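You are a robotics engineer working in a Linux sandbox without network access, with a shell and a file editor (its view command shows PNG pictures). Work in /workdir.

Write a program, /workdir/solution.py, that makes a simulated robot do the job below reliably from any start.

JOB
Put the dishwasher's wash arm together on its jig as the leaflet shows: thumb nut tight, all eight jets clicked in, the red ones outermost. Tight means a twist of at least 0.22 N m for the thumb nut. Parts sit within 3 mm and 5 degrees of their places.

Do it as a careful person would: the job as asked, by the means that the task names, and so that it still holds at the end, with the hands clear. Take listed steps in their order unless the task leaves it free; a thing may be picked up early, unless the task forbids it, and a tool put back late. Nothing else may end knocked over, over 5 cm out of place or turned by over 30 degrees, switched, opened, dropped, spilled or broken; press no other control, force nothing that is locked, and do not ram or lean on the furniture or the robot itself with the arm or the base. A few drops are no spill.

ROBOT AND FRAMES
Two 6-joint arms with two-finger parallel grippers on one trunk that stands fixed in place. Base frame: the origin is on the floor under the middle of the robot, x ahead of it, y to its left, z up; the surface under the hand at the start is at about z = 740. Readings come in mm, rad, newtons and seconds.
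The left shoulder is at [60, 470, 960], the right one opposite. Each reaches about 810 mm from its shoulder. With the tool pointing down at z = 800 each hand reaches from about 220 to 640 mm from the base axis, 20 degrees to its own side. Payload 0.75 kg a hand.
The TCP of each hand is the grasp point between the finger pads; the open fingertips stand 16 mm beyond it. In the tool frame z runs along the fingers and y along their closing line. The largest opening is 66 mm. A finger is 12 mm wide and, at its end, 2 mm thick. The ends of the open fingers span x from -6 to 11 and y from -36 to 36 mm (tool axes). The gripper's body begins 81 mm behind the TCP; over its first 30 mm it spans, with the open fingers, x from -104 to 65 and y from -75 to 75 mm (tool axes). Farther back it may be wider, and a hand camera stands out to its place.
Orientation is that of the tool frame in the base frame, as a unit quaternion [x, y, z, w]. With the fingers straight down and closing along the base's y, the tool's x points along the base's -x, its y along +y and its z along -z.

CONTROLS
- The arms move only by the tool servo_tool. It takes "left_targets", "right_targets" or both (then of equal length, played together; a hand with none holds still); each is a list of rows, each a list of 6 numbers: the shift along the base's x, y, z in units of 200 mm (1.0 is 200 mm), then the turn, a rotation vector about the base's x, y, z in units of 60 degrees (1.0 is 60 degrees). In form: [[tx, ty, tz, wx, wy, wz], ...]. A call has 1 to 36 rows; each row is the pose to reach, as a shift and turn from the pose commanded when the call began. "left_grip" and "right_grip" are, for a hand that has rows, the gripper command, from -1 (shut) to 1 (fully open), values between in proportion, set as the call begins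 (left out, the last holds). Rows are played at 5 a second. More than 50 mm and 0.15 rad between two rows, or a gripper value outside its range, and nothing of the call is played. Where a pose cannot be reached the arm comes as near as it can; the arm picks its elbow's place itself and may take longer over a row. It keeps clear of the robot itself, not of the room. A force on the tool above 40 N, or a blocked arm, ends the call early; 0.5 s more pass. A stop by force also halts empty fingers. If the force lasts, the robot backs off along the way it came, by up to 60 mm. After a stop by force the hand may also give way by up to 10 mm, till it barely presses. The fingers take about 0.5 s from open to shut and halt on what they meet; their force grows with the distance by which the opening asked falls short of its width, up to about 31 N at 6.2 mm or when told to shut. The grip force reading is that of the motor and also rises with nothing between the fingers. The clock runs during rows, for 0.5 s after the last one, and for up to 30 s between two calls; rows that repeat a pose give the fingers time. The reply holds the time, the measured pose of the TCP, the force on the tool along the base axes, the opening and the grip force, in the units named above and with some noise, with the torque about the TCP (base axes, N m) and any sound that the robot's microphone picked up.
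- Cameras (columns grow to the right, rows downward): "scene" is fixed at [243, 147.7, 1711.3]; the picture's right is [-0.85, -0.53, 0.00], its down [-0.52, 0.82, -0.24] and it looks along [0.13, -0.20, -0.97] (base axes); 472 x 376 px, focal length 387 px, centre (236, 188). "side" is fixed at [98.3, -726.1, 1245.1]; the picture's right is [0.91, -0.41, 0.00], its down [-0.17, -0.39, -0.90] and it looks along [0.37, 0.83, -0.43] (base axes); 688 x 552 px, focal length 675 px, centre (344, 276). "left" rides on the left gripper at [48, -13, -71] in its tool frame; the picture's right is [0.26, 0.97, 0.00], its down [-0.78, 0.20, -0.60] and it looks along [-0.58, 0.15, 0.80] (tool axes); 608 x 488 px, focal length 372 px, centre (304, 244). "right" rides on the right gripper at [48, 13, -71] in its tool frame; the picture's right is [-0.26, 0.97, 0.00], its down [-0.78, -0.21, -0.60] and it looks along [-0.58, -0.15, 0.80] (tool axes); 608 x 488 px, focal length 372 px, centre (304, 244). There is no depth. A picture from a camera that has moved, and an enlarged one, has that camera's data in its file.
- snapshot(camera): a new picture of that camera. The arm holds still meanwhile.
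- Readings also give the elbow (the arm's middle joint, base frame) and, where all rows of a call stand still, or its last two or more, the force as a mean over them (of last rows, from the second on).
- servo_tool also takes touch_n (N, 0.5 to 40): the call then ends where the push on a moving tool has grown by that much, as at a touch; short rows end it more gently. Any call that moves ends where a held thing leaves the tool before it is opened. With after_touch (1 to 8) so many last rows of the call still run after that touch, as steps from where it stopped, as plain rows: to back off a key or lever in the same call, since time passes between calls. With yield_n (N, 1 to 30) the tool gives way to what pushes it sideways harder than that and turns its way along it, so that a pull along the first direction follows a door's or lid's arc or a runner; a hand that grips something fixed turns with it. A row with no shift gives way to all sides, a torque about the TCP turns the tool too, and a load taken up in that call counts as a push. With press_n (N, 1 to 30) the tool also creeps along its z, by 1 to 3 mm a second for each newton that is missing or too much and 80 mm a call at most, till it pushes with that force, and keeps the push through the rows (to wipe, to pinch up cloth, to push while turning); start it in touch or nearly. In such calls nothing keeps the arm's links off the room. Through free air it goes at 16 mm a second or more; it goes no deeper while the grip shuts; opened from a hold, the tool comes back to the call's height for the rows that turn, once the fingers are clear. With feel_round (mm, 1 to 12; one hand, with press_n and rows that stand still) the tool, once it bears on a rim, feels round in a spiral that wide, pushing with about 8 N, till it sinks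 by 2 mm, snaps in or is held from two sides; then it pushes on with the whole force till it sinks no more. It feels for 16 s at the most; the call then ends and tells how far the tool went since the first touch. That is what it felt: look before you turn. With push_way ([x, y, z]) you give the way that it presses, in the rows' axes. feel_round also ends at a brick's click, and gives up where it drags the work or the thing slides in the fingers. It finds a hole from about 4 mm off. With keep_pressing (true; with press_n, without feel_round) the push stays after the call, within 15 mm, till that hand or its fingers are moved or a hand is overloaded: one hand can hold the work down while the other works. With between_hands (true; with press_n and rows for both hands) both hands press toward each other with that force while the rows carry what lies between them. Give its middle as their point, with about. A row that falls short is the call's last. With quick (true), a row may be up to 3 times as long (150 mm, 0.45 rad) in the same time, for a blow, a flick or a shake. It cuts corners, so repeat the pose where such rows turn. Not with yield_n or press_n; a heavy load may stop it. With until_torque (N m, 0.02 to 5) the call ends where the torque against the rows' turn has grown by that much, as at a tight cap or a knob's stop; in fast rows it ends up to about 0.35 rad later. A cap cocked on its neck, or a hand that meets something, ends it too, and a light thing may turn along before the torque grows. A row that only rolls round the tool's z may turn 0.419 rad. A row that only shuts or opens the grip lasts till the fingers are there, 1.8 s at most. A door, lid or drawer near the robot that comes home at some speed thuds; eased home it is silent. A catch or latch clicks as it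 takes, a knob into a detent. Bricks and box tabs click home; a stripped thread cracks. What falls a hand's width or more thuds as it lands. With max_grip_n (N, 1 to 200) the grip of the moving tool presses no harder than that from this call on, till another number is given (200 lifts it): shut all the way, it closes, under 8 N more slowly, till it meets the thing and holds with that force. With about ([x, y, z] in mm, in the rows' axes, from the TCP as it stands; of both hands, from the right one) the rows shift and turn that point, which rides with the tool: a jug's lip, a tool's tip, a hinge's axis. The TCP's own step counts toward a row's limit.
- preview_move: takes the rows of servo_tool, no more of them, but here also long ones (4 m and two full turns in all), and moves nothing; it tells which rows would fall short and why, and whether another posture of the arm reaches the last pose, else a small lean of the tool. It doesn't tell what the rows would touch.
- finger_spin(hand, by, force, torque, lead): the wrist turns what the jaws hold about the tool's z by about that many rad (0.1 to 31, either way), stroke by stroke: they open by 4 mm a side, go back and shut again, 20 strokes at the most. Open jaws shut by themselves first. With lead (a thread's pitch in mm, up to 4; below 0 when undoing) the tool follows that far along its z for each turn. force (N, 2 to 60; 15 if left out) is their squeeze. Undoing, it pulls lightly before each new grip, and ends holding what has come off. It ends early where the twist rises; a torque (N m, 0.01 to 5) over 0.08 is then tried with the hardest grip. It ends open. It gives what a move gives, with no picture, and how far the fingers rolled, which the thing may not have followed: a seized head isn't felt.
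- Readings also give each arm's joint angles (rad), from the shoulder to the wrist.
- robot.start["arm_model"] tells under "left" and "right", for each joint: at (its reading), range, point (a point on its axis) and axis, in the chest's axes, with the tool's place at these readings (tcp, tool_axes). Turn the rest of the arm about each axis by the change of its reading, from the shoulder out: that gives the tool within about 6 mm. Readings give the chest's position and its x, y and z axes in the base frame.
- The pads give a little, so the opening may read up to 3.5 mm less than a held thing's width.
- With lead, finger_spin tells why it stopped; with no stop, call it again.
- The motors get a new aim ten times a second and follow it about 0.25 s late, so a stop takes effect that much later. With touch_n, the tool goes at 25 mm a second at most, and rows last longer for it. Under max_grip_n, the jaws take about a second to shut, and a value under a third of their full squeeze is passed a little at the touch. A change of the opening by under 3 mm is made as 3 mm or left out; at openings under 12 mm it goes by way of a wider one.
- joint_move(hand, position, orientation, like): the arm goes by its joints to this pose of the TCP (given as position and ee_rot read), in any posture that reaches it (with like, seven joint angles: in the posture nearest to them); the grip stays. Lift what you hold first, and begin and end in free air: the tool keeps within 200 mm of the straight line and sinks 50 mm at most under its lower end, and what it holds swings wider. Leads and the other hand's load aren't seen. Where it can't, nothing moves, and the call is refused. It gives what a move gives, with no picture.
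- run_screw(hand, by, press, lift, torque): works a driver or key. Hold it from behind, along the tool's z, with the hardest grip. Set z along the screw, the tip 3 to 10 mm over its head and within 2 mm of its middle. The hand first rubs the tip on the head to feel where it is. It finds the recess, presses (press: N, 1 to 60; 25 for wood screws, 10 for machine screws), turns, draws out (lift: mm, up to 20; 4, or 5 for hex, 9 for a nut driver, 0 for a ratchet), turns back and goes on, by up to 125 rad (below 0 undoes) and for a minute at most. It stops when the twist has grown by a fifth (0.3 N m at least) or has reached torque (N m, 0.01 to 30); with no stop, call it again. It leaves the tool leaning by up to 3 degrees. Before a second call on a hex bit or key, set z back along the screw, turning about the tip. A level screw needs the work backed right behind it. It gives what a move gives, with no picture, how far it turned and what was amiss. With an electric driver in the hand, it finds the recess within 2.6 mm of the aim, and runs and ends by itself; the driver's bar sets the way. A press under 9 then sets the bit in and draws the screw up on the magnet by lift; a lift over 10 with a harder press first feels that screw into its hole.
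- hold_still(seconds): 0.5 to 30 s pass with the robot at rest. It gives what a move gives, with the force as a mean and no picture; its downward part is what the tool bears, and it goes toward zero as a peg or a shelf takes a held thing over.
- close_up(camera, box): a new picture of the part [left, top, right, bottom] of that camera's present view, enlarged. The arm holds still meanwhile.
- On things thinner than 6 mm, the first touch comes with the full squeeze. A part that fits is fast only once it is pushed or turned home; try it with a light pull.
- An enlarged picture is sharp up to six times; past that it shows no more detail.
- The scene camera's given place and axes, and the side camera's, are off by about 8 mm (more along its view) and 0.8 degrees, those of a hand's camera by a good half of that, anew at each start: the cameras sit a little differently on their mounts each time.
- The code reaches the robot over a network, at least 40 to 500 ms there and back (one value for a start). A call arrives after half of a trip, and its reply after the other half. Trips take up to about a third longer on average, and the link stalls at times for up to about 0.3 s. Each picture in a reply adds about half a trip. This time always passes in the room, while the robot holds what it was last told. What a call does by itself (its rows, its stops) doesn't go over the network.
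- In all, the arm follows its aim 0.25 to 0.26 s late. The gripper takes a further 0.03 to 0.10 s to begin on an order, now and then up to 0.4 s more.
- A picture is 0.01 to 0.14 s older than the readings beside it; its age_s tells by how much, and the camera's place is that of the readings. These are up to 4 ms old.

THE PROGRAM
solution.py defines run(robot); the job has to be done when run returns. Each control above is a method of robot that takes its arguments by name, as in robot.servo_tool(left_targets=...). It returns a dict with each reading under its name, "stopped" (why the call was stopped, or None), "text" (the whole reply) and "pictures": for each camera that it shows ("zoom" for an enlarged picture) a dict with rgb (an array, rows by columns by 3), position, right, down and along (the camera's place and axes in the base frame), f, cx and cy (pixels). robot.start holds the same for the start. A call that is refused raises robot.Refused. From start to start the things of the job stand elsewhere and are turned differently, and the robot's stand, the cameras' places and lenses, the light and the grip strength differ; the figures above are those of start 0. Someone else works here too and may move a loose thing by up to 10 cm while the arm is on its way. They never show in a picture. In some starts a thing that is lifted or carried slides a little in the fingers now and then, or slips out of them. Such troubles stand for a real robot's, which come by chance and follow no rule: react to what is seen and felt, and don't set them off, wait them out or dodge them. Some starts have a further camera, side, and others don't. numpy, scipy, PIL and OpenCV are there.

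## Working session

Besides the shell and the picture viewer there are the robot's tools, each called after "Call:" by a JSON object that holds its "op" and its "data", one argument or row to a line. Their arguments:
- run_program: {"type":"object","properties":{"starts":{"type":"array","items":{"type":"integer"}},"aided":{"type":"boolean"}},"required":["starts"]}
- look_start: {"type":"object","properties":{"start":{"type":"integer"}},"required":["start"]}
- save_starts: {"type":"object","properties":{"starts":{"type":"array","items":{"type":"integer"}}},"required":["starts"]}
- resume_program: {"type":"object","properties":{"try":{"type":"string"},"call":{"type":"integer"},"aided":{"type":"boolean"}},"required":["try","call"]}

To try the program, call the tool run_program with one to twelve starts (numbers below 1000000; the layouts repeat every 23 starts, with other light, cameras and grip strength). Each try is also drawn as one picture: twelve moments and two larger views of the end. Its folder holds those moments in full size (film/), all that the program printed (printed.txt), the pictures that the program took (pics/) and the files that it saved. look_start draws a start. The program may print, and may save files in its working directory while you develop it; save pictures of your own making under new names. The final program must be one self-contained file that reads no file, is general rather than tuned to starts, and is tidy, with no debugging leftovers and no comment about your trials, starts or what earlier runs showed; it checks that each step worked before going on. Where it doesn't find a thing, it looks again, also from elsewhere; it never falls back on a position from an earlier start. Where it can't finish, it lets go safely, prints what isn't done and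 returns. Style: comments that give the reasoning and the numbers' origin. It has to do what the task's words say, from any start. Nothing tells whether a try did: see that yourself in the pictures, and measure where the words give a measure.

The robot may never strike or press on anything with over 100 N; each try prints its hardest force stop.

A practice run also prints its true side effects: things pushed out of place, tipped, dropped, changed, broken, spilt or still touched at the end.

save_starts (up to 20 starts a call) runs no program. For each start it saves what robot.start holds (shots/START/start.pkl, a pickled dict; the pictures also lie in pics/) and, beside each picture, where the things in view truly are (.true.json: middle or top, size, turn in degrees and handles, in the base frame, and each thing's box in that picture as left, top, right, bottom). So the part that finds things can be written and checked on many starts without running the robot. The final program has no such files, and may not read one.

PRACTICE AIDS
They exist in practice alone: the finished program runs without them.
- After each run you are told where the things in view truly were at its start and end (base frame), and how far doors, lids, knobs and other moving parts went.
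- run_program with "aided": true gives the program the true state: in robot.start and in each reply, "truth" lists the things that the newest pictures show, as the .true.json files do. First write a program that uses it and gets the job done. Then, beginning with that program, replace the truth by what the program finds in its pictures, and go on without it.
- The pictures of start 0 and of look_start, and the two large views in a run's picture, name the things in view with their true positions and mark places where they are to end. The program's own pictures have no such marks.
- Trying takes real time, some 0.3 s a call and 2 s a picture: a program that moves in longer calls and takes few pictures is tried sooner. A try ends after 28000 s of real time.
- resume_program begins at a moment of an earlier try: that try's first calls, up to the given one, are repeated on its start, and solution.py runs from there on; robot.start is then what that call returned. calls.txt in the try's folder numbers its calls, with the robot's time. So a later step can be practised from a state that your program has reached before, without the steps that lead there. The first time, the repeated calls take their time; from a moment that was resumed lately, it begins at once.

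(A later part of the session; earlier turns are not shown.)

```bash
cd /workdir && ls && wc -l src/*.py
```

```text
dev
pics
runs
shots
solution.py
src
src_bak10
src_bak11
src_bak6
src_bak7
src_bak8
src_bak9
start0
    85 src/p1_base.py
   210 src/p2_shapes.py
   215 src/p3_vision.py
   389 src/p4_arm.py
   263 src/p5_survey.py
   197 src/p6_bench.py
   243 src/p7_plan.py
   232 src/p8_moves.py
   414 src/p9_job.py
  2248 total
```

```bash
cd /workdir && cat src/p1_base.py src/p2_shapes.py
```

```text
import copy
import itertools

import cv2
import numpy as np
from scipy.spatial import ConvexHull
from scipy.spatial.transform import Rotation

X_AXIS, Y_AXIS, UP = np.eye(3)
DEG = np.pi / 180


def log(*a, **k): pass
def state(*a, **k): pass
def checkpoint(*a, **k): pass


# ---------------------------------------------------------------- poses (4 x 4 matrices, mm)

def unit(v):
    return np.asarray(v, float) / (np.linalg.norm(v) + 1e-12)


def turn(vector):
    """Rotation matrix of a rotation vector."""
    return cv2.Rodrigues(np.array(vector, float).reshape(3))[0]


def turn_of(R):
    """Rotation vector of a rotation matrix."""
    return Rotation.from_matrix(R).as_rotvec()


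def angle_between(a, b):
    return float(np.arccos(np.clip(unit(a) @ unit(b), -1, 1)))


def heading(angle):
    return np.array([np.cos(angle), np.sin(angle), 0.0])


def pose(p=(0, 0, 0), R=None):
    T = np.eye(4)
    T[:3, 3] = p
    if R is not None:
        T[:3, :3] = R
    return T


def inverse(T):
    return pose(-T[:3, :3].T @ T[:3, 3], T[:3, :3].T)


def apply(T, points):
    return np.asarray(points, float) @ T[:3, :3].T + T[:3, 3]


def nudged(T, step):
    """T shifted by step[:3] and turned about its own origin by step[3:] (outer axes)."""
    return pose(T[:3, 3] + step[:3], turn(step[3:]) @ T[:3, :3])


def shifted(T, shift):
    return pose(T[:3, 3] + shift, T[:3, :3])


def step_between(A, B):
    """The step for which nudged(A, step) is B."""
    return np.r_[B[:3, 3] - A[:3, 3], turn_of(B[:3, :3] @ A[:3, :3].T)]


def turned_about(T, point, vector):
    R = turn(vector)
    return pose(point + R @ (T[:3, 3] - point), R @ T[:3, :3])


def axes_along(z, y=None):
    """Right-handed axes with this z, and a y as near to the given one as can be."""
    z = unit(z)
    if y is None:
        y = np.cross(UP, z) if abs(z[2]) < 0.9 else Y_AXIS
    x = unit(np.cross(y, z))
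    return np.column_stack([x, np.cross(z, x), z])


# ---------------------------------------------------------------- shapes of the things

class Shape:
    """What a thing shows (edges, sampled each mm) and what it fills (convex solids)."""

    def __init__(self):
        self.edges = np.zeros((0, 7))      # point, tangent, count along the edge
        self.cones = []                    # (z0, r0, z1, r1): their outline depends on the eye
        self.solids = []                   # planes (n, d), inside where n.x + d < 0
        self.hulls = []                    # the corners of each solid
        self.bore = None                   # (z0, z1, r) of a hole that one can see through
        self.corners = np.zeros((0, 3))

    def line(self, a, b):
        self.edges = np.vstack([self.edges, line_samples(a, b)])
        return self

    def circle(self, z, r, x=0.0, y=0.0):
        n = max(12, int(2 * np.pi * r))
        a = np.arange(n) * 2 * np.pi / n
        self.edges = np.vstack([self.edges, np.column_stack(
            [x + r * np.cos(a), y + r * np.sin(a), np.full(n, z), -np.sin(a), np.cos(a), 0 * a, np.arange(n)])])
        return self

    def rectangle(self, z, hx, hy, x=0.0, rounding=0.0):
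        for s in (-1, 1):
            self.line([x - hx + rounding, s * hy, z], [x + hx - rounding, s * hy, z])
            self.line([x + s * hx, rounding - hy, z], [x + s * hx, hy - rounding, z])
        return self

    def hull(self, points):
        planes = ConvexHull(points).equations
        self.solids.append(planes[np.unique(np.round(planes, 4), axis=0, return_index=True)[1]])
        self.hulls.append(points)
        self.corners = np.vstack(self.hulls)
        self.low, self.high = self.corners.min(0), self.corners.max(0)
        return self

    def box(self, xs, ys, zs):
        return self.hull(np.array([[x, y, z] for x in xs for y in ys for z in zs], float))

    def lathe(self, profile, rims):
        """A round, convex piece about z from (z, radius) pairs; rims lists those that show as a circle."""
        a = np.arange(16) * np.pi / 8
        self.hull(np.array([[r * np.cos(t), r * np.sin(t), z] for z, r in profile for t in a]))
        self.cones += [(*low, *high) for low, high in zip(profile, profile[1:])]
        for i in rims:
            self.circle(*profile[i])
        return self

    def bored(self, z0, z1, r):
        """Seen from above, a round part's tilt shows best in where the lower end of its bore lies."""
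        self.bore = z0, z1, r
        return self.circle(z0, r)

    def skin(self, spacing):
        """Points all over its surface."""
        points = []
        for corners in self.hulls:
            for a, b, c in corners[ConvexHull(corners).simplices]:
                n = int(2 * max(np.linalg.norm([a - b, b - c, c - a], axis=1)) / spacing) + 1
                i, j = np.triu_indices(n + 1)
                points.append(a + np.outer(i, b - a) / n + np.outer(n - j, c - a) / n)
        points = np.vstack(points)
        return np.vstack([self.corners, points[np.unique(np.round(points / spacing), axis=0, return_index=True)[1]]])

    def samples(self, eye):
        """All edge samples as seen from eye (own frame): the fixed ones and the round outlines."""
        out = [self.edges]
        for z0, r0, z1, r1 in self.cones:
            cosine = (r0 + (r1 - r0) / (z1 - z0) * (eye[2] - z0)) / (np.hypot(*eye[:2]) + 1e-9)
            if abs(cosine) < 1:
                for s in (-1, 1):
                    u = heading(np.arctan2(eye[1], eye[0]) + s * np.arccos(cosine))
                    out.append(line_samples(r0 * u + z0 * UP, r1 * u + z1 * UP))
        return np.vstack(out)


def line_samples(a, b):
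    a, b = np.array(a, float), np.array(b, float)
    n = max(1, int(np.linalg.norm(b - a)))
    k = np.arange(n)
    return np.column_stack([a + np.outer((k + 0.5) / n, b - a), np.tile(unit(b - a), (n, 1)), k])


# The dimensions (mm) were measured on enlarged pictures of the parts. Each thing has its origin
# in the middle of its underside, a jet in the middle of its head's cylinder, z from stem to tip.
HUB_TOP, FLANGE, BAR, ARM_HEIGHT, RING_HEIGHT, SPINDLE_TOP = 30.0, 8.0, 18.0, 28.0, 12.0, 91.3
BLUE_HOLES, RED_HOLES = (-118, -82, -46, 46, 82, 118), (-154, 154)
JET_RADIUS, JET_END, JET_SHOULDER, JET_TIP = 8.5, -16.5, -6.5, 11.5


def jig_shape():
    s = Shape().box((-114.2, 114.2), (-34.4, 34.4), (0, 6)).rectangle(6, 114.2, 34.4)
    s.lathe([(6, 20), (HUB_TOP, 20)], [1]).lathe([(HUB_TOP, 4.9), (90, 4.9), (SPINDLE_TOP, 4)], [0, 2])
    for x in (-98, 98):
        s.box((x - 4.3, x + 4.3), (-23, 23), (6, 37.5)).rectangle(6, 4.3, 23, x)
        for side in (-1, 1):
            s.circle(8, 3.9, np.sign(x) * 60, side * 25)
            s.hull(np.array([[x + dx, side * y, z] for dx in (-4.3, 4.3) for y in (16.6, 23) for z in (37.5, 45)]
                            + [[x + dx, side * y, 51.4] for dx in (-2.5, 2.5) for y in (20.5, 23)]))
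            for dx in (-4.3, 4.3):
                s.line([x + dx, side * 23, 6], [x + dx, side * 23, 45])
                s.line([x + dx, side * 16.6, 37.5], [x + dx, side * 16.6, 45])
            s.line([x + side * 4.3, -16.6, 37.5], [x + side * 4.3, 16.6, 37.5])
    return s


def arm_shape():
    s = Shape().box((-172, 172), (-16, 16), (0, BAR)).rectangle(BAR, 172, 15.8, rounding=8)
    s.lathe([(BAR, 15.8), (ARM_HEIGHT, 15.8)], [1]).circle(ARM_HEIGHT, 10.35)
    for x in BLUE_HOLES + RED_HOLES:
        s.circle(BAR, 6.05 if x in RED_HOLES else 4.63, x)
    return s


def drainer_shape():
    s = Shape().box((-90, 90), (-42, 42), (0, 16)).rectangle(16, 90, 42).rectangle(0, 90, 42)
    for x in (-70.5, -23.5, 23.5, 70.5):       # the holes that look the same either way round
        s.circle(16, 5.03, x, np.sign(x) * 23.5)
    return s


def jet_shape(stem):
    return (Shape().lathe([(JET_END, stem - 1.38), (JET_END + 2.5, stem), (JET_SHOULDER, stem)], [0])
            .lathe([(JET_SHOULDER, JET_RADIUS), (6.5, JET_RADIUS), (JET_TIP, 5.0)], [0, 1, 2]))


SHAPES = {
    "jig": jig_shape(),
    "wash arm": arm_shape(),
    "drainer": drainer_shape(),
    "mat": Shape().box((-256, 256), (-190, 190), (-3, -1)).rectangle(0, 256, 190, rounding=16),
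    "tray": Shape().box((-63, 63), (-53, 53), (0, 31)),
    "bush": Shape().lathe([(0, 17), (FLANGE, 17)], [0, 1]).lathe([(FLANGE, 9), (32.6, 9), (34, 7.8)], [1])
    .circle(0, 5.3).circle(34, 5.3),
    "thrust ring": Shape().lathe([(0, 16), (RING_HEIGHT, 16)], [0, 1]).circle(RING_HEIGHT, 6.1)
    .bored(0.8, 11.2, 5.3),
    "thumb nut": Shape().lathe([(0, 11), (6, 11)], [0]).lathe([(6, 17.3), (18, 16.8)], [0, 1]).circle(18, 6.3)
    .bored(0.6, 17, 5),
    "blue jet": jet_shape(4.5),
    "red jet": jet_shape(6.05),
}


def finger_corners(gap, side, back):
    """Corners of a finger's section, back mm behind its end, in the tool frame.

    The finger is a wedge; the slopes were fitted to its outline in the hand camera."""
    return np.array([[x, side * (gap / 2 + y), 16 - back]
                     for x in (FINGER_X - 5 - 0.384 * back, FINGER_X + 5 + 0.192 * back)
                     for y in (0.108 * back - 0.07, 1.4 + 0.445 * back)])


FINGER_X = 4.2


def finger_shape(gap):
    s = Shape()
    for side in (-1, 1):
        end, middle, root = (finger_corners(gap, side, back) for back in (0, 42, 58))
        s.hull(np.vstack([end, middle]))
        # The rounded root bulges toward the camera; it only hides, its outline isn't used.
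        s.hull(np.vstack([middle] + [root + [dx, 0, dz] for dx in (0, 9) for dz in (4, -14)]))
        s.line(end[0], middle[0]).line(end[3], middle[3]).line(end[0], end[2]).line(end[1], end[3])
    return s


def hand_skins():
    """Points on one finger (shut, on the +y side) and on the rest of the hand, in the tool frame.

    The body's boxes were read off pictures of the hand: rail, wrist, the block at -x, the camera."""
    finger = Shape().hull(np.vstack([finger_corners(0, 1, back) for back in (0, 30)])).skin(2.5)
    root = Shape().hull(np.vstack([finger_corners(0, 1, back) for back in (30, 52)])).box((-22, 24), (4, 28), (-70, -36))
    body = (Shape().box((-24, 24), (-76, 76), (-102, -66)).box((-30, 26), (-32, 32), (-215, -102))
            .box((-108, -60), (-24, 24), (-140, -92)).box((-60, -30), (-20, 20), (-140, -108))
            .box((24, 66), (-24, 24), (-94, -66)))
    return np.vstack([finger, root.skin(7)]), body.skin(11), body.corners


FINGER_SKIN, BODY_SKIN, BODY_CORNERS = hand_skins()


class Thing:
    def __init__(self, kind, T, shape=None):
        self.kind, self.T, self.shape = kind, T, shape or SHAPES[kind]
        self.fitted = False                # sits in its place of the assembly

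    @property
    def p(self):
        return self.T[:3, 3]

    @property
    def axis(self):
        return self.T[:3, 2]

    def moved(self, T):
        """A stand-in of this thing at another pose."""
        return Thing(self.kind, T, self.shape)

    def ball(self):
        low, high = self.shape.low, self.shape.high
        return apply(self.T, (low + high) / 2), np.linalg.norm(high - low) / 2

    def distance(self, points):
        """About how far the points are outside it (below 0: inside)."""
        local = apply(inverse(self.T), points)
        return np.min([(local @ P[:, :3].T + P[:, 3]).max(-1) for P in self.shape.solids], axis=0)
```

```bash
cd /workdir && cat src/p3_vision.py src/p5_survey.py
```

```text
# ---------------------------------------------------------------- seeing: fitting shapes to edges

class View:
    """A picture with its camera, whose pose T has the columns right, down, along."""

    def __init__(self, picture, T=None):
        self.rgb, self.f = picture["rgb"], picture["f"]
        self.centre = np.array([picture["cx"], picture["cy"]]) - 0.5
        self.size = np.array(self.rgb.shape[1::-1])
        axes = np.column_stack([picture[k] for k in ("right", "down", "along")])
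        self.given = pose(picture["position"], Rotation.from_matrix(axes).as_matrix())
        self.T = self.given if T is None else T
        # The root of the brightness makes edges in shade count about as much as those in glare.
        self.image = cv2.GaussianBlur(16 * np.sqrt(self.rgb.astype(np.float32) + 8), (0, 0), 0.8)

    def project(self, points):
        v = apply(inverse(self.T), points)
        return v[..., :2] / np.maximum(v[..., 2:], 1.0) * self.f + self.centre

    def shows(self, points, border=4):
        uv = self.project(points)
        return ((uv > border) & (uv < self.size - 1 - border)).all(-1) & ((points - self.T[:3, 3]) @ self.T[:3, 2] > 10)

    def on_level(self, uv, z):
        rays = (uv - self.centre) / self.f @ self.T[:3, :2].T + self.T[:3, 2]
        return self.T[:3, 3] + rays * (z - self.T[2, 3]) / rays[..., 2:]

    def pixels(self, image, uv):
        uv = uv.astype(np.float32)
        return cv2.remap(image, uv[..., 0], uv[..., 1], cv2.INTER_LINEAR, borderMode=cv2.BORDER_REPLICATE)


def hidden(eye, points, things, grow=-0.3):
    """Which points lie behind one of the things, these taken as grow mm larger."""
    out = np.zeros(len(points), bool)
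    rays = points - eye
    for thing in things:
        centre, radius = thing.ball()
        along = np.clip(rays @ (centre - eye) / (rays * rays).sum(1), 0, 1)
        near = np.flatnonzero(~out & (np.linalg.norm(eye + along[:, None] * rays - centre, axis=1) < radius + 2))
        if not len(near):
            continue
        start, way = apply(inverse(thing.T), eye), rays[near] @ thing.T[:3, :3]
        if thing.shape.bore:
            *ends, r = thing.shape.bore
            walled = np.max([np.hypot(*(start + way * (z - start[2]) / way[:, 2:]).T[:2]) for z in ends], axis=0) > r - grow
            near, way = near[walled], way[walled]
        for P in thing.shape.solids:
            rate = way @ P[:, :3].T + 1e-12
            t = -(P[:, :3] @ start + P[:, 3] - grow) / rate
            out[near] |= np.where(rate < 0, t, 0).max(1).clip(0) < np.where(rate > 0, t, 1).min(1).clip(None, 1)
    return out


def visible_edges(view, thing, others, masks=(), spacing=4.0):
    """The thing's edge samples (own frame) that the view shows, about spacing px apart.

    masks are things of less sure outline (the own hand); they hide a little more."""
    eye = view.T[:3, 3]
    E = thing.shape.samples(apply(inverse(thing.T), eye))
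    E = E[view.shows(apply(thing.T, E[:, :3]))]
    if not len(E):
        return E
    points = apply(thing.T, E[:, :3])
    per_mm = np.linalg.norm(view.project(points + E[:, 3:6] @ thing.T[:3, :3].T) - view.project(points), axis=1)
    keep = E[:, 6] % np.maximum(1, np.round(spacing / (per_mm + 1e-6))) == 0
    E, points = E[keep], points[keep]
    return E[~(hidden(eye, points, [thing] + [t for t in others if t is not thing]) | hidden(eye, points, masks, 0.8))]


def edge_geometry(view, thing, E):
    """Pixels and picture normals of edge samples, their points, and px along the normal per mm."""
    points = apply(thing.T, E[:, :3])
    uv = view.project(points)
    tangent = view.project(points + 0.05 * E[:, 3:6] @ thing.T[:3, :3].T) - uv
    normal = tangent[:, ::-1] * [-1, 1] / (np.linalg.norm(tangent, axis=1)[:, None] + 1e-12)
    depth = (points - view.T[:3, 3]) @ view.T[:3, 2]
    slope = np.column_stack([normal * view.f, -((uv - view.centre) * normal).sum(1)]) / depth[:, None]
    return uv, normal, points, slope @ view.T[:3, :3].T


def nearest_edge(view, uv, normal, spread):
    """Offset (px) along each normal to the likeliest edge of the picture, and trust in it (0 to 1)."""
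    d = np.arange(-2.5 * spread - 1.5, 2.5 * spread + 1.6, 0.5)
    line = uv[:, None] + d[:, None] * normal[:, None]
    sideways = 1.5 * normal[:, None, ::-1] * [-1, 1]
    left, middle, right = (view.pixels(view.image, line + k * sideways) for k in (-1, 0, 1))
    profile = (left + middle + right) / 3
    across = np.linalg.norm(profile[:, 2:] - profile[:, :-2], axis=2)
    # An edge that runs another way than the model's changes sideways, too, and counts less.
    strength = (across - 0.5 * np.linalg.norm(right - left, axis=2)[:, 1:-1] / 3)[:, 1:-1]
    d = d[2:-2]
    peak = (across[:, 1:-1] >= across[:, 2:]) & (across[:, 1:-1] > across[:, :-2])
    score = peak * np.clip(strength - 2, 0, 30) * np.exp(-0.5 * (d / spread) ** 2)
    row, best = np.arange(len(uv)), score.argmax(1)
    a, b, c = (across[row, best + k] for k in range(3))
    offset = d[best] + np.clip(0.25 * (a - c) / np.minimum(a - 2 * b + c, -1e-6), -0.5, 0.5)
    return offset, np.clip((strength[row, best] - 2.5) / 8, 0, 1) * (score.max(1) > 0)


EDGE_NOISE = 0.8       # px; twice the scatter, since neighbouring samples share their errors
FINE = (3, 2, 1.4, 1.2)
WIDE = (8, 7, 6, 5, 4) + FINE


def fit(sights, free, spreads=FINE, others=(), masks=()):
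    """Moves cameras and things till the things' edges lie on the pictures' edges.

    sights maps each view to the things in it; others and masks only hide. free maps a thing, or a
    tuple of views from one camera, to its 6 x k matrix of likely errors: the columns are steps (see
    nudged) of one standard deviation. Returns each thing's support (the share of its visible samples
    that lie on an edge, and their number) and the covariances."""
    slots, size = {}, 0
    for key, basis in free.items():
        slots[key], size = slice(size, size + basis.shape[1]), size + basis.shape[1]
    movers = {key: key if isinstance(key, tuple) else (key,) for key in free}
    first = {key: movers[key][0].T for key in free}
    x, H = np.zeros(size), np.eye(size)
    for count, spread in enumerate(spreads):
        if count == 0 or spread == FINE[1]:
            pairs = [(v, t, visible_edges(v, t, [*things, *others], masks)) for v, things in sights.items() for t in things]
            pairs = [pair for pair in pairs if len(pair[2])]
        H, g, tally = np.eye(size), -x, {t: np.zeros(2) for things in sights.values() for t in things}
        for view, thing, E in pairs:
            uv, normal, points, slope = edge_geometry(view, thing, E)
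            offset, trust = nearest_edge(view, uv, normal, spread)
            tally[thing] += [((np.abs(offset) < 1.3) * np.minimum(1, 3 * trust)).sum(), len(E)]
            weight = trust / (1 + (offset / (0.8 * spread)) ** 2) ** 2 / max(EDGE_NOISE, 0.5 * spread) ** 2
            J = np.zeros((len(E), size))
            for key, basis in free.items():
                sign = 1 if key is thing else -1 if view in movers[key] else 0
                if sign:
                    lever = points - movers[key][0].T[:3, 3]
                    J[:, slots[key]] = sign * np.hstack([slope, np.cross(lever, slope)]) @ basis
            H += J.T @ (J * weight[:, None])
            g = g + J.T @ (weight * offset)
        if size:
            x = x + np.linalg.solve(H, g)
        for key, basis in free.items():
            for mover in movers[key]:
                mover.T = nudged(first[key], basis @ x[slots[key]])
    covariance = np.linalg.inv(H)
    return ({t: (n[0] / max(n[1], 1), int(n[1])) for t, n in tally.items()},
            {key: basis @ covariance[slots[key], slots[key]] @ basis.T for key, basis in free.items()})


def loose(shift, spin=0.0, tilt=0.0, rise=0.0):
    """Likely errors of a thing on a level surface (mm and rad), for fit."""
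    return np.diag([shift, shift, rise, tilt, tilt, spin])


def direction_field(image, shrink, blur):
    """Edge directions as (cos 2a, sin 2a), near 1 long on any clear edge, shrunk and blurred."""
    gx, gy = (cv2.Sobel(image, cv2.CV_32F, *k, scale=0.125) for k in ((1, 0), (0, 1)))
    xx, yy, xy = (gx * gx).sum(2), (gy * gy).sum(2), (gx * gy).sum(2)
    field = np.dstack([xx - yy, 2 * xy]) / (xx + yy + 40)[..., None]
    return cv2.GaussianBlur(cv2.resize(field, None, fx=1 / shrink, fy=1 / shrink, interpolation=cv2.INTER_AREA),
                            (0, 0), blur)


def doubled(normal):
    """Directions as in direction_field."""
    return np.column_stack([normal[:, 0] ** 2 - normal[:, 1] ** 2, 2 * normal[:, 0] * normal[:, 1]])


def direction_template(uv, normal, shape, weight=1.0):
    template = np.zeros((*shape, 2), np.float32)
    at = np.round(uv).astype(int)
    ok = ((at >= 0) & (at < shape[::-1])).all(1)
    np.add.at(template, (at[ok, 1], at[ok, 0]), weight * doubled(normal[ok]))
    return template


def shift_scores(view, field, thing, shifts, spacing, masks=()):
    """How well the thing's edges agree with a direction_field for each of many shifts of the camera (own axes)."""
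    E = visible_edges(view, thing, [], masks, spacing)
    if not len(E):
        return np.zeros(len(shifts))
    _, normal, points, _ = edge_geometry(view, thing, E)
    local = apply(inverse(view.T), points) - shifts[:, None]
    return (view.pixels(field, local[..., :2] / local[..., 2:] * view.f + view.centre) * doubled(normal)).sum(2).mean(1)


def best_match(view, kind, poses):
    """Of many poses, the one at which this kind's edges agree best with the picture's."""
    field, E = direction_field(view.image, 1, 2), SHAPES[kind].edges[::4]

    def agreement(T):
        uv, normal, points, _ = edge_geometry(view, Thing(kind, T), E)
        return (view.pixels(field, uv[None])[0] * doubled(normal)).sum(1) @ view.shows(points)

    return max(poses, key=agreement)


def rough_camera_poses(view, things, masks, reach, count=3):
    """Camera poses, turned by up to reach (rad) and moved along the view, under which the edges agree best."""
    parts = [edge_geometry(view, t, E) for t in things for E in [visible_edges(view, t, things, masks)] if len(E)]
    if not parts:
        return []
    uv, normal, points = (np.vstack([part[k] for part in parts]) for k in range(3))
    depth = np.median((points - view.T[:3, 3]) @ view.T[:3, 2])
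    field, pad = direction_field(view.image, 4, 0.8), int(reach * view.f / 4) + 2
    padded = cv2.copyMakeBorder(field, pad, pad, pad, pad, cv2.BORDER_CONSTANT)
    found = []
    for spin in np.arange(-int(reach / 0.025), int(reach / 0.025) + 1) * 0.025:
        Q = turn(spin * UP)[:2, :2]
        for scale in (0.94, 0.97, 1, 1.03, 1.06):
            at = (scale * (uv - view.centre) @ Q.T + view.centre + 0.5) / 4 - 0.5
            score = cv2.matchTemplate(padded, direction_template(at, normal @ Q.T, field.shape[:2]), cv2.TM_CCORR)
            _, best, _, place = cv2.minMaxLoc(score)
            found.append((best, spin, scale, (np.array(place) - pad) * 4 / view.f))
    return [view.T @ pose([0, 0, depth * (1 - 1 / scale)], turn([0, 0, -spin]) @ turn([dv, -du, 0]))
            for _, spin, scale, (du, dv) in sorted(found, key=lambda f: -f[0])[:count]]


# ---------------------------------------------------------------- finding the things

TABLE = 741.0          # the mat's level in the map; the calibration takes up any difference
AREA = ((190, 790), (-400, 540))       # x and y of the bench as far as either arm could work on it
SCENE_DOUBT = np.diag([8, 8, 15, 0.014, 0.014, 0.014])         # the scene camera's stated errors, mm and rad


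def mosaic(robot, camera, area, mm_per_px=0.7):
    """One sharp picture of an area of the bench, put together from enlargements of a fixed camera."""
    whole = View(robot.start["pictures"][camera])
    (x0, x1), (y0, y1) = area
    grid = np.array([[x, y, TABLE + z] for x in np.linspace(x0, x1, 25) for y in np.linspace(y0, y1, 25) for z in (0, 60)])
    uv = whole.project(grid[whole.shows(grid, 0)]) + 0.5
    zoom = float(np.clip(np.linalg.norm(grid.mean(0) - whole.T[:3, 3]) / whole.f / mm_per_px, 1, 6))
    low, high, tile = uv.min(0), uv.max(0), whole.size / zoom
    size = np.ceil((high - low) * zoom).astype(int)
    centre = (whole.centre + 0.5 - low) * zoom
    total, weight = np.zeros((*size[::-1], 3), np.float32), np.zeros(size[::-1], np.float32)
    # Tiles overlap a little and fade into each other, so that their seams make no edges.
    fade = np.outer(*(np.minimum(np.minimum(np.arange(n), np.arange(n)[::-1]), 12) for n in whole.size[::-1]))
    counts = np.maximum(1, np.ceil((high - low) / tile / 0.95)).astype(int)
    for i, j in np.ndindex(*counts):
        middle = low + (np.array([i, j]) + 0.5) * (high - low) / counts
        if not (np.abs(uv - middle) < tile / 2).all(1).any():
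            continue
        corner = np.clip(middle - tile / 2, 0, whole.size - tile)
        part = robot.close_up(camera=camera, box=np.r_[corner, corner + tile].tolist())["pictures"]["zoom"]
        k = zoom * whole.f / part["f"]
        M = np.column_stack([k * np.eye(2), centre - 0.5 - k * (np.array([part["cx"], part["cy"]]) - 0.5)])
        share = cv2.warpAffine(fade.astype(np.float32), M, tuple(size))
        total += share[..., None] * cv2.warpAffine(part["rgb"], M, tuple(size), flags=cv2.INTER_CUBIC,
                                                    borderMode=cv2.BORDER_REPLICATE)
        weight += share
    rgb = (total / np.maximum(weight, 1e-6)[..., None]).round().astype(np.uint8)
    return View({**robot.start["pictures"][camera], "rgb": rgb, "f": zoom * whole.f, "cx": centre[0], "cy": centre[1]})


def colour_mask(view, kind):
    """Where the picture has this kind's colour. Ratios bear up under any light; 12 quiets dark grain."""
    r, g, b = np.moveaxis(cv2.GaussianBlur(view.rgb.astype(np.float32), (0, 0), 1.0) + 12, 2, 0)
    if kind == "blue jet":
        return (b > 1.28 * g) & (b > 1.5 * r)
    if kind in ("red jet", "tray"):
        return (r > 1.75 * g) & (r > 1.75 * b)
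    if kind == "thumb nut":                # brass, which glare turns pale
        return (r > 1.3 * b) & (g > 1.3 * b) & (r > 0.93 * g)
    if kind == "mat":
        return (g > 1.12 * r) & (g > b)
    return np.maximum(np.maximum(r, g), b) < 1.45 * np.minimum(np.minimum(r, g), b)


def silhouette(view, things, box=None):
    """Which pixels (of the box left, top, right, bottom) the things cover."""
    left, top, right, bottom = (0, 0, *view.size) if box is None else box
    out = np.zeros((bottom - top, right - left), np.uint8)
    for thing in things:
        for corners in thing.shape.hulls:
            uv = np.clip(view.project(apply(thing.T, corners)) - [left, top], -4000, 4000)
            cv2.fillConvexPoly(out, cv2.convexHull(np.round(16 * uv).astype(np.int32)), 1, shift=4)
    return out > 0


def colour_share(view, thing, mask, others=()):
    """How much of what the view shows of the thing has the mask's colour, and how many pixels that is."""
    uv = view.project(apply(thing.T, thing.shape.corners))
    box = np.r_[np.clip(uv.min(0), 0, view.size - 2), np.clip(uv.max(0) + 1, 1, view.size)].astype(int)
    box[2:] = np.maximum(box[2:], box[:2] + 1)
    shown = silhouette(view, [thing], box) & ~silhouette(view, others, box)
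    return mask[box[1]:box[3], box[0]:box[2]][shown].sum() / max(shown.sum(), 1), int(shown.sum())


def level_grid(area, level):
    """Points a mm apart over an area at a height above the bench; x runs along the rows."""
    x, y = np.meshgrid(np.arange(*area[0], 1.0), np.arange(*area[1], 1.0))
    return np.dstack([x, y, np.full_like(x, TABLE + level)])


def find_patch(view, kind, area, level):
    """The mat or the tray: the rectangle round the largest patch of its colour, or None."""
    points = level_grid(area, level)
    mask = view.pixels(colour_mask(view, kind).astype(np.uint8), view.project(points)) * view.shows(points)
    mask = cv2.morphologyEx(mask, cv2.MORPH_CLOSE, np.ones((5, 5)))
    mask = cv2.morphologyEx(mask, cv2.MORPH_OPEN, np.ones((25, 25)))        # drops what is as small as a jet
    outlines = cv2.findContours(mask, cv2.RETR_EXTERNAL, cv2.CHAIN_APPROX_SIMPLE)[0]
    if not outlines:
        return None
    largest = max(outlines, key=cv2.contourArea)
    middle, (length, width), yaw = cv2.minAreaRect(np.vstack(outlines) if kind == "mat" else largest)
    return Thing(kind, pose(np.r_[points[0, 0, :2] + middle, TABLE], turn((yaw + 90 * (width > length)) * DEG * UP)))


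def find_mat(view):
    """The mat. Its known size also corrects the camera, which may be 40 mm off along its view."""
    results = []
    for shift in range(-42, 43, 14):
        view.T = view.given @ pose(shift * UP)
        mat = find_patch(view, "mat", AREA, 0)
        if mat:
            support = fit({view: [mat]}, {mat: loose(20, 0.03), (view,): SCENE_DOUBT}, (4, 3) + FINE)[0][mat][0]
            results.append((support - abs(shift) / 1000, view.T, mat))
    if not results:
        raise Trouble("the mat isn't in sight")
    _, view.T, mat = max(results, key=lambda r: r[0])
    return mat


def outline_matches(view, kind, area, level, yaws, count):
    """Poses on the bench at which the edges that this kind has at that level best match the picture."""
    points = level_grid(area, level)
    field = direction_field(view.pixels(view.image, view.project(points)), 2, 0.8)
    field *= view.shows(points[::2, ::2])[:field.shape[0], :field.shape[1], None]
    E = SHAPES[kind].edges
    E = E[(np.abs(E[:, 2] - level) < 2.5) & (np.abs(E[:, 5]) < 0.1)]
    best, turns = np.full(field.shape[:2], -1, np.float32), np.zeros(field.shape[:2])
    for yaw in yaws:
        R = turn(yaw * UP)
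        at = (E[:, :3] @ R.T)[:, :2] / 2
        half = np.ceil(np.abs(at).max(0)).astype(int)
        template = direction_template(at + half, np.cross(UP, E[:, 3:6] @ R.T), 2 * half[::-1] + 1, 1 / len(E))
        padded = cv2.copyMakeBorder(field, half[1], half[1], half[0], half[0], cv2.BORDER_CONSTANT)
        score = cv2.matchTemplate(padded, template, cv2.TM_CCORR)
        turns[score > best], best = yaw, np.maximum(score, best)
    found = []
    for _ in range(count):
        u, v = cv2.minMaxLoc(best)[3]
        found.append(pose(points[2 * v, 2 * u] + [0.5, 0.5, -level], turn(turns[v, u] * UP)))
        cv2.circle(best, (u, v), 4, -1, -1)
    return found


# For each kind: the level of its plainest edges, and the turns (degrees) to try.
SEARCHES = {"jig": (6, np.arange(0, 180, 2)), "drainer": (16, np.arange(0, 180, 3)),
            "wash arm": (BAR, np.arange(0, 180, 1.5)), "thumb nut": (18, [0]), "bush": (FLANGE, [0]),
            "thrust ring": (RING_HEIGHT, [0])}
ROUND, JETS = ("bush", "thrust ring", "thumb nut"), {"blue jet": 6, "red jet": 2}


def level_under(point, things):
    """Height of what a small thing would rest on there: the jig's plate, the drainer or the bench."""
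    for thing in things:
        height = {"jig": 6, "drainer": 16}.get(thing.kind)
        if height and thing.distance(np.r_[point[:2], TABLE + 3]) < 2:
            return TABLE + height
    return TABLE


def find_thing(view, kind, area, known, masks=()):
    """The likeliest thing of this kind that isn't one of the known ones, or None."""
    level, yaws = SEARCHES[kind]
    mask, brightness = colour_mask(view, kind), view.rgb.mean(2)
    # Ring and bush have no hue; the one is darker than the bench as a whole, the other lighter.
    mask &= {"thrust ring": brightness < np.median(brightness), "bush": brightness > np.median(brightness)}.get(kind, True)
    best, best_score = None, 0.0
    for T in outline_matches(view, kind, area, level, np.array(yaws) * DEG, 12 if kind in ROUND else 3):
        if kind in ROUND:
            floor = level_under(T[:3, 3], known)
            T[:3, 3] = view.on_level(view.project(T[:3, 3] + level * UP), floor + level) - level * UP
        thing = Thing(kind, T)
        if hidden(view.T[:3, 3], np.array([thing.p + (level + 1) * UP]), known)[0]:
            continue                       # these edges belong to a known thing, or to one up on the spindle
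        score, count = fit({view: [thing]}, {thing: loose(4, 0.03)}, (4, 3) + FINE, known, masks)[0][thing]
        if kind in ROUND:
            score *= min(1, colour_share(view, thing, mask, masks)[0] / 0.6)
        if count > 15 and score > best_score:
            best, best_score = thing, score
    if kind in ROUND and 0.2 < best_score < 0.6:
        fallen, score = any_way_up(view, kind, best.ball()[0], known, masks)
        if score > best_score and colour_share(view, fallen, mask, masks)[0] > 0.6:
            best, best_score = fallen, score
    return best if best_score > 0.5 else None


def any_way_up(view, kind, point, known, masks=()):
    """A round part that shows about this point, whichever way it lies after a fall, and its support."""
    shape, floor, guesses = SHAPES[kind], level_under(point, known), []
    px_per_mm = view.f / np.linalg.norm(point - view.T[:3, 3])
    field = direction_field(view.image, 1, 1.3 * px_per_mm)
    shifts = np.array(list(itertools.product(range(-10, 11), range(-10, 11), [0])), float)
    # The ring is alike on both sides, and the bush doesn't stay on its narrow end.
    for tilt in range(0, {"thrust ring": 91, "bush": 121, "thumb nut": 181}[kind], 15):
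        for bearing in range(0, 360, 20) if tilt % 180 else [0]:
            R = about(2, bearing * DEG) @ about(1, tilt * DEG)
            middle = R @ (shape.low + shape.high) / 2
            height = floor - (shape.corners @ R[2]).min() + middle[2]
            thing = Thing(kind, pose(view.on_level(view.project(point), height) - middle, R))
            scores = shift_scores(view, field, thing, shifts, 2 * px_per_mm, masks)
            seen = view.project(thing.p + middle - view.T[:3, :3] @ shifts[scores.argmax()])
            thing.T = pose(view.on_level(seen, height) - middle, R)
            # A leaning pose is freer to fit and has to be clearly better. An overturned nut shows all the
            # edges of an upright one, and its boss besides.
            guesses.append(({0: 0, 180: 0.1}.get(tilt, -0.2), scores.max(), thing))
    results = []
    for bonus, _, thing in sorted(guesses, key=lambda g: g[:2], reverse=True)[:7]:
        freedom = loose(1.5, 0.1, 0.1, 1) if bonus < 0 else loose(1.5)
        share, count = fit({view: [thing]}, {thing: freedom}, (4,) + FINE, known, masks)[0][thing]
        log('way', kind, angle_between(thing.axis, UP) / DEG, share, count, bonus)
        results.append((thing, (share + bonus) * (count > 15)))
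    return max(results, key=lambda r: r[1])


def lying(kind, point, yaw):
    return Thing(kind, pose(point, axes_along(heading(yaw))))


def jet_freedom(jet, shift=2.0):
    """Likely errors of a jet that lies or stands on something; it may also rest aslant on an edge."""
    basis = np.zeros((6, 5))
    basis[:3, :3], basis[3:, 3:] = np.diag([shift, shift, 0.5]), jet.T[:3, :2] * [0.2, 0.05]
    return basis


def find_jets(view, kind, area, known, masks=()):
    """All jets of this colour but the known ones, the thickest patch of colour first."""
    mask = colour_mask(view, kind)
    same = [t for t in known if t.kind == kind or (kind, t.kind) == ("red jet", "tray")]
    mask &= ~cv2.dilate(silhouette(view, same).astype(np.uint8), np.ones((7, 7))).astype(bool)
    mask = cv2.morphologyEx(mask.astype(np.uint8), cv2.MORPH_CLOSE, np.ones((3, 3)))
    # Glare and the nozzle leave holes in the colour.
    cv2.drawContours(mask, cv2.findContours(mask, cv2.RETR_EXTERNAL, cv2.CHAIN_APPROX_SIMPLE)[0], -1, 1, cv2.FILLED)
    found = []
    for _ in range(40):
        _, radius, _, peak = cv2.minMaxLoc(cv2.distanceTransform(mask, cv2.DIST_L2, 5))
        if radius < 4:
            break
        floor = level_under(view.on_level(peak, TABLE + 13.5), known)
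        centre = view.on_level(peak, floor + JET_RADIUS)
        px_per_mm = view.f / max((centre - view.T[:3, 3]) @ view.T[:3, 2], 1)
        jet = None
        if 4 < radius / px_per_mm < 11.5 and all(low < c < high for c, (low, high) in zip(centre, area)):
            guesses = [lying(kind, centre + shift * heading(yaw), yaw)
                       for yaw in np.arange(24) * np.pi / 12 for shift in (-3, 0, 3, 6)]
            for way, height in ((UP, -JET_END), (-UP, JET_TIP), (UP, -JET_SHOULDER)):
                guesses.append(Thing(kind, pose(view.on_level(peak, floor + height), axes_along(way))))
            jet = best_jet(view, guesses, mask > 0, known + found, masks)
        if jet:
            found.append(jet)
            mask[cv2.dilate(silhouette(view, [jet]).astype(np.uint8), np.ones((5, 5))) > 0] = 0
        cv2.circle(mask, peak, int(radius) + 2, 0, -1)
    return found


def best_jet(view, guesses, mask, others, masks):
    """Refines the guesses that cover the most colour and the least else; returns the best, or None."""
    # The colour fades a pixel short of the outline, and what lies behind other things counts neither way.
    worth = cv2.dilate(mask.astype(np.uint8), np.ones((3, 3))) - np.float32(0.45)
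    near = np.argwhere(cv2.dilate(silhouette(view, guesses).astype(np.uint8), np.ones((9, 9))) & (worth < 0))
    points = view.on_level(near[:, ::-1], np.median([jet.p[2] for jet in guesses]) + 3)
    worth[tuple(near[hidden(view.T[:3, 3], points, [*others, *masks])].T)] = 0

    def cover(jet):
        return np.prod(colour_share(view, jet, worth))

    best, best_score, tried = None, 0.0, []
    for jet in sorted(guesses, key=cover, reverse=True):
        if len(tried) < 3 and all(angle_between(jet.axis, axis) > 0.9 for axis in tried):
            tried.append(jet.axis)
            support = fit({view: [jet]}, {jet: jet_freedom(jet)}, FINE, others, masks)[0][jet][0]
            score = cover(jet) * (1 + support)
            if score > best_score and support > 0.45 and colour_share(view, jet, worth)[0] > 0.2:
                best, best_score = jet, score
    return best
```

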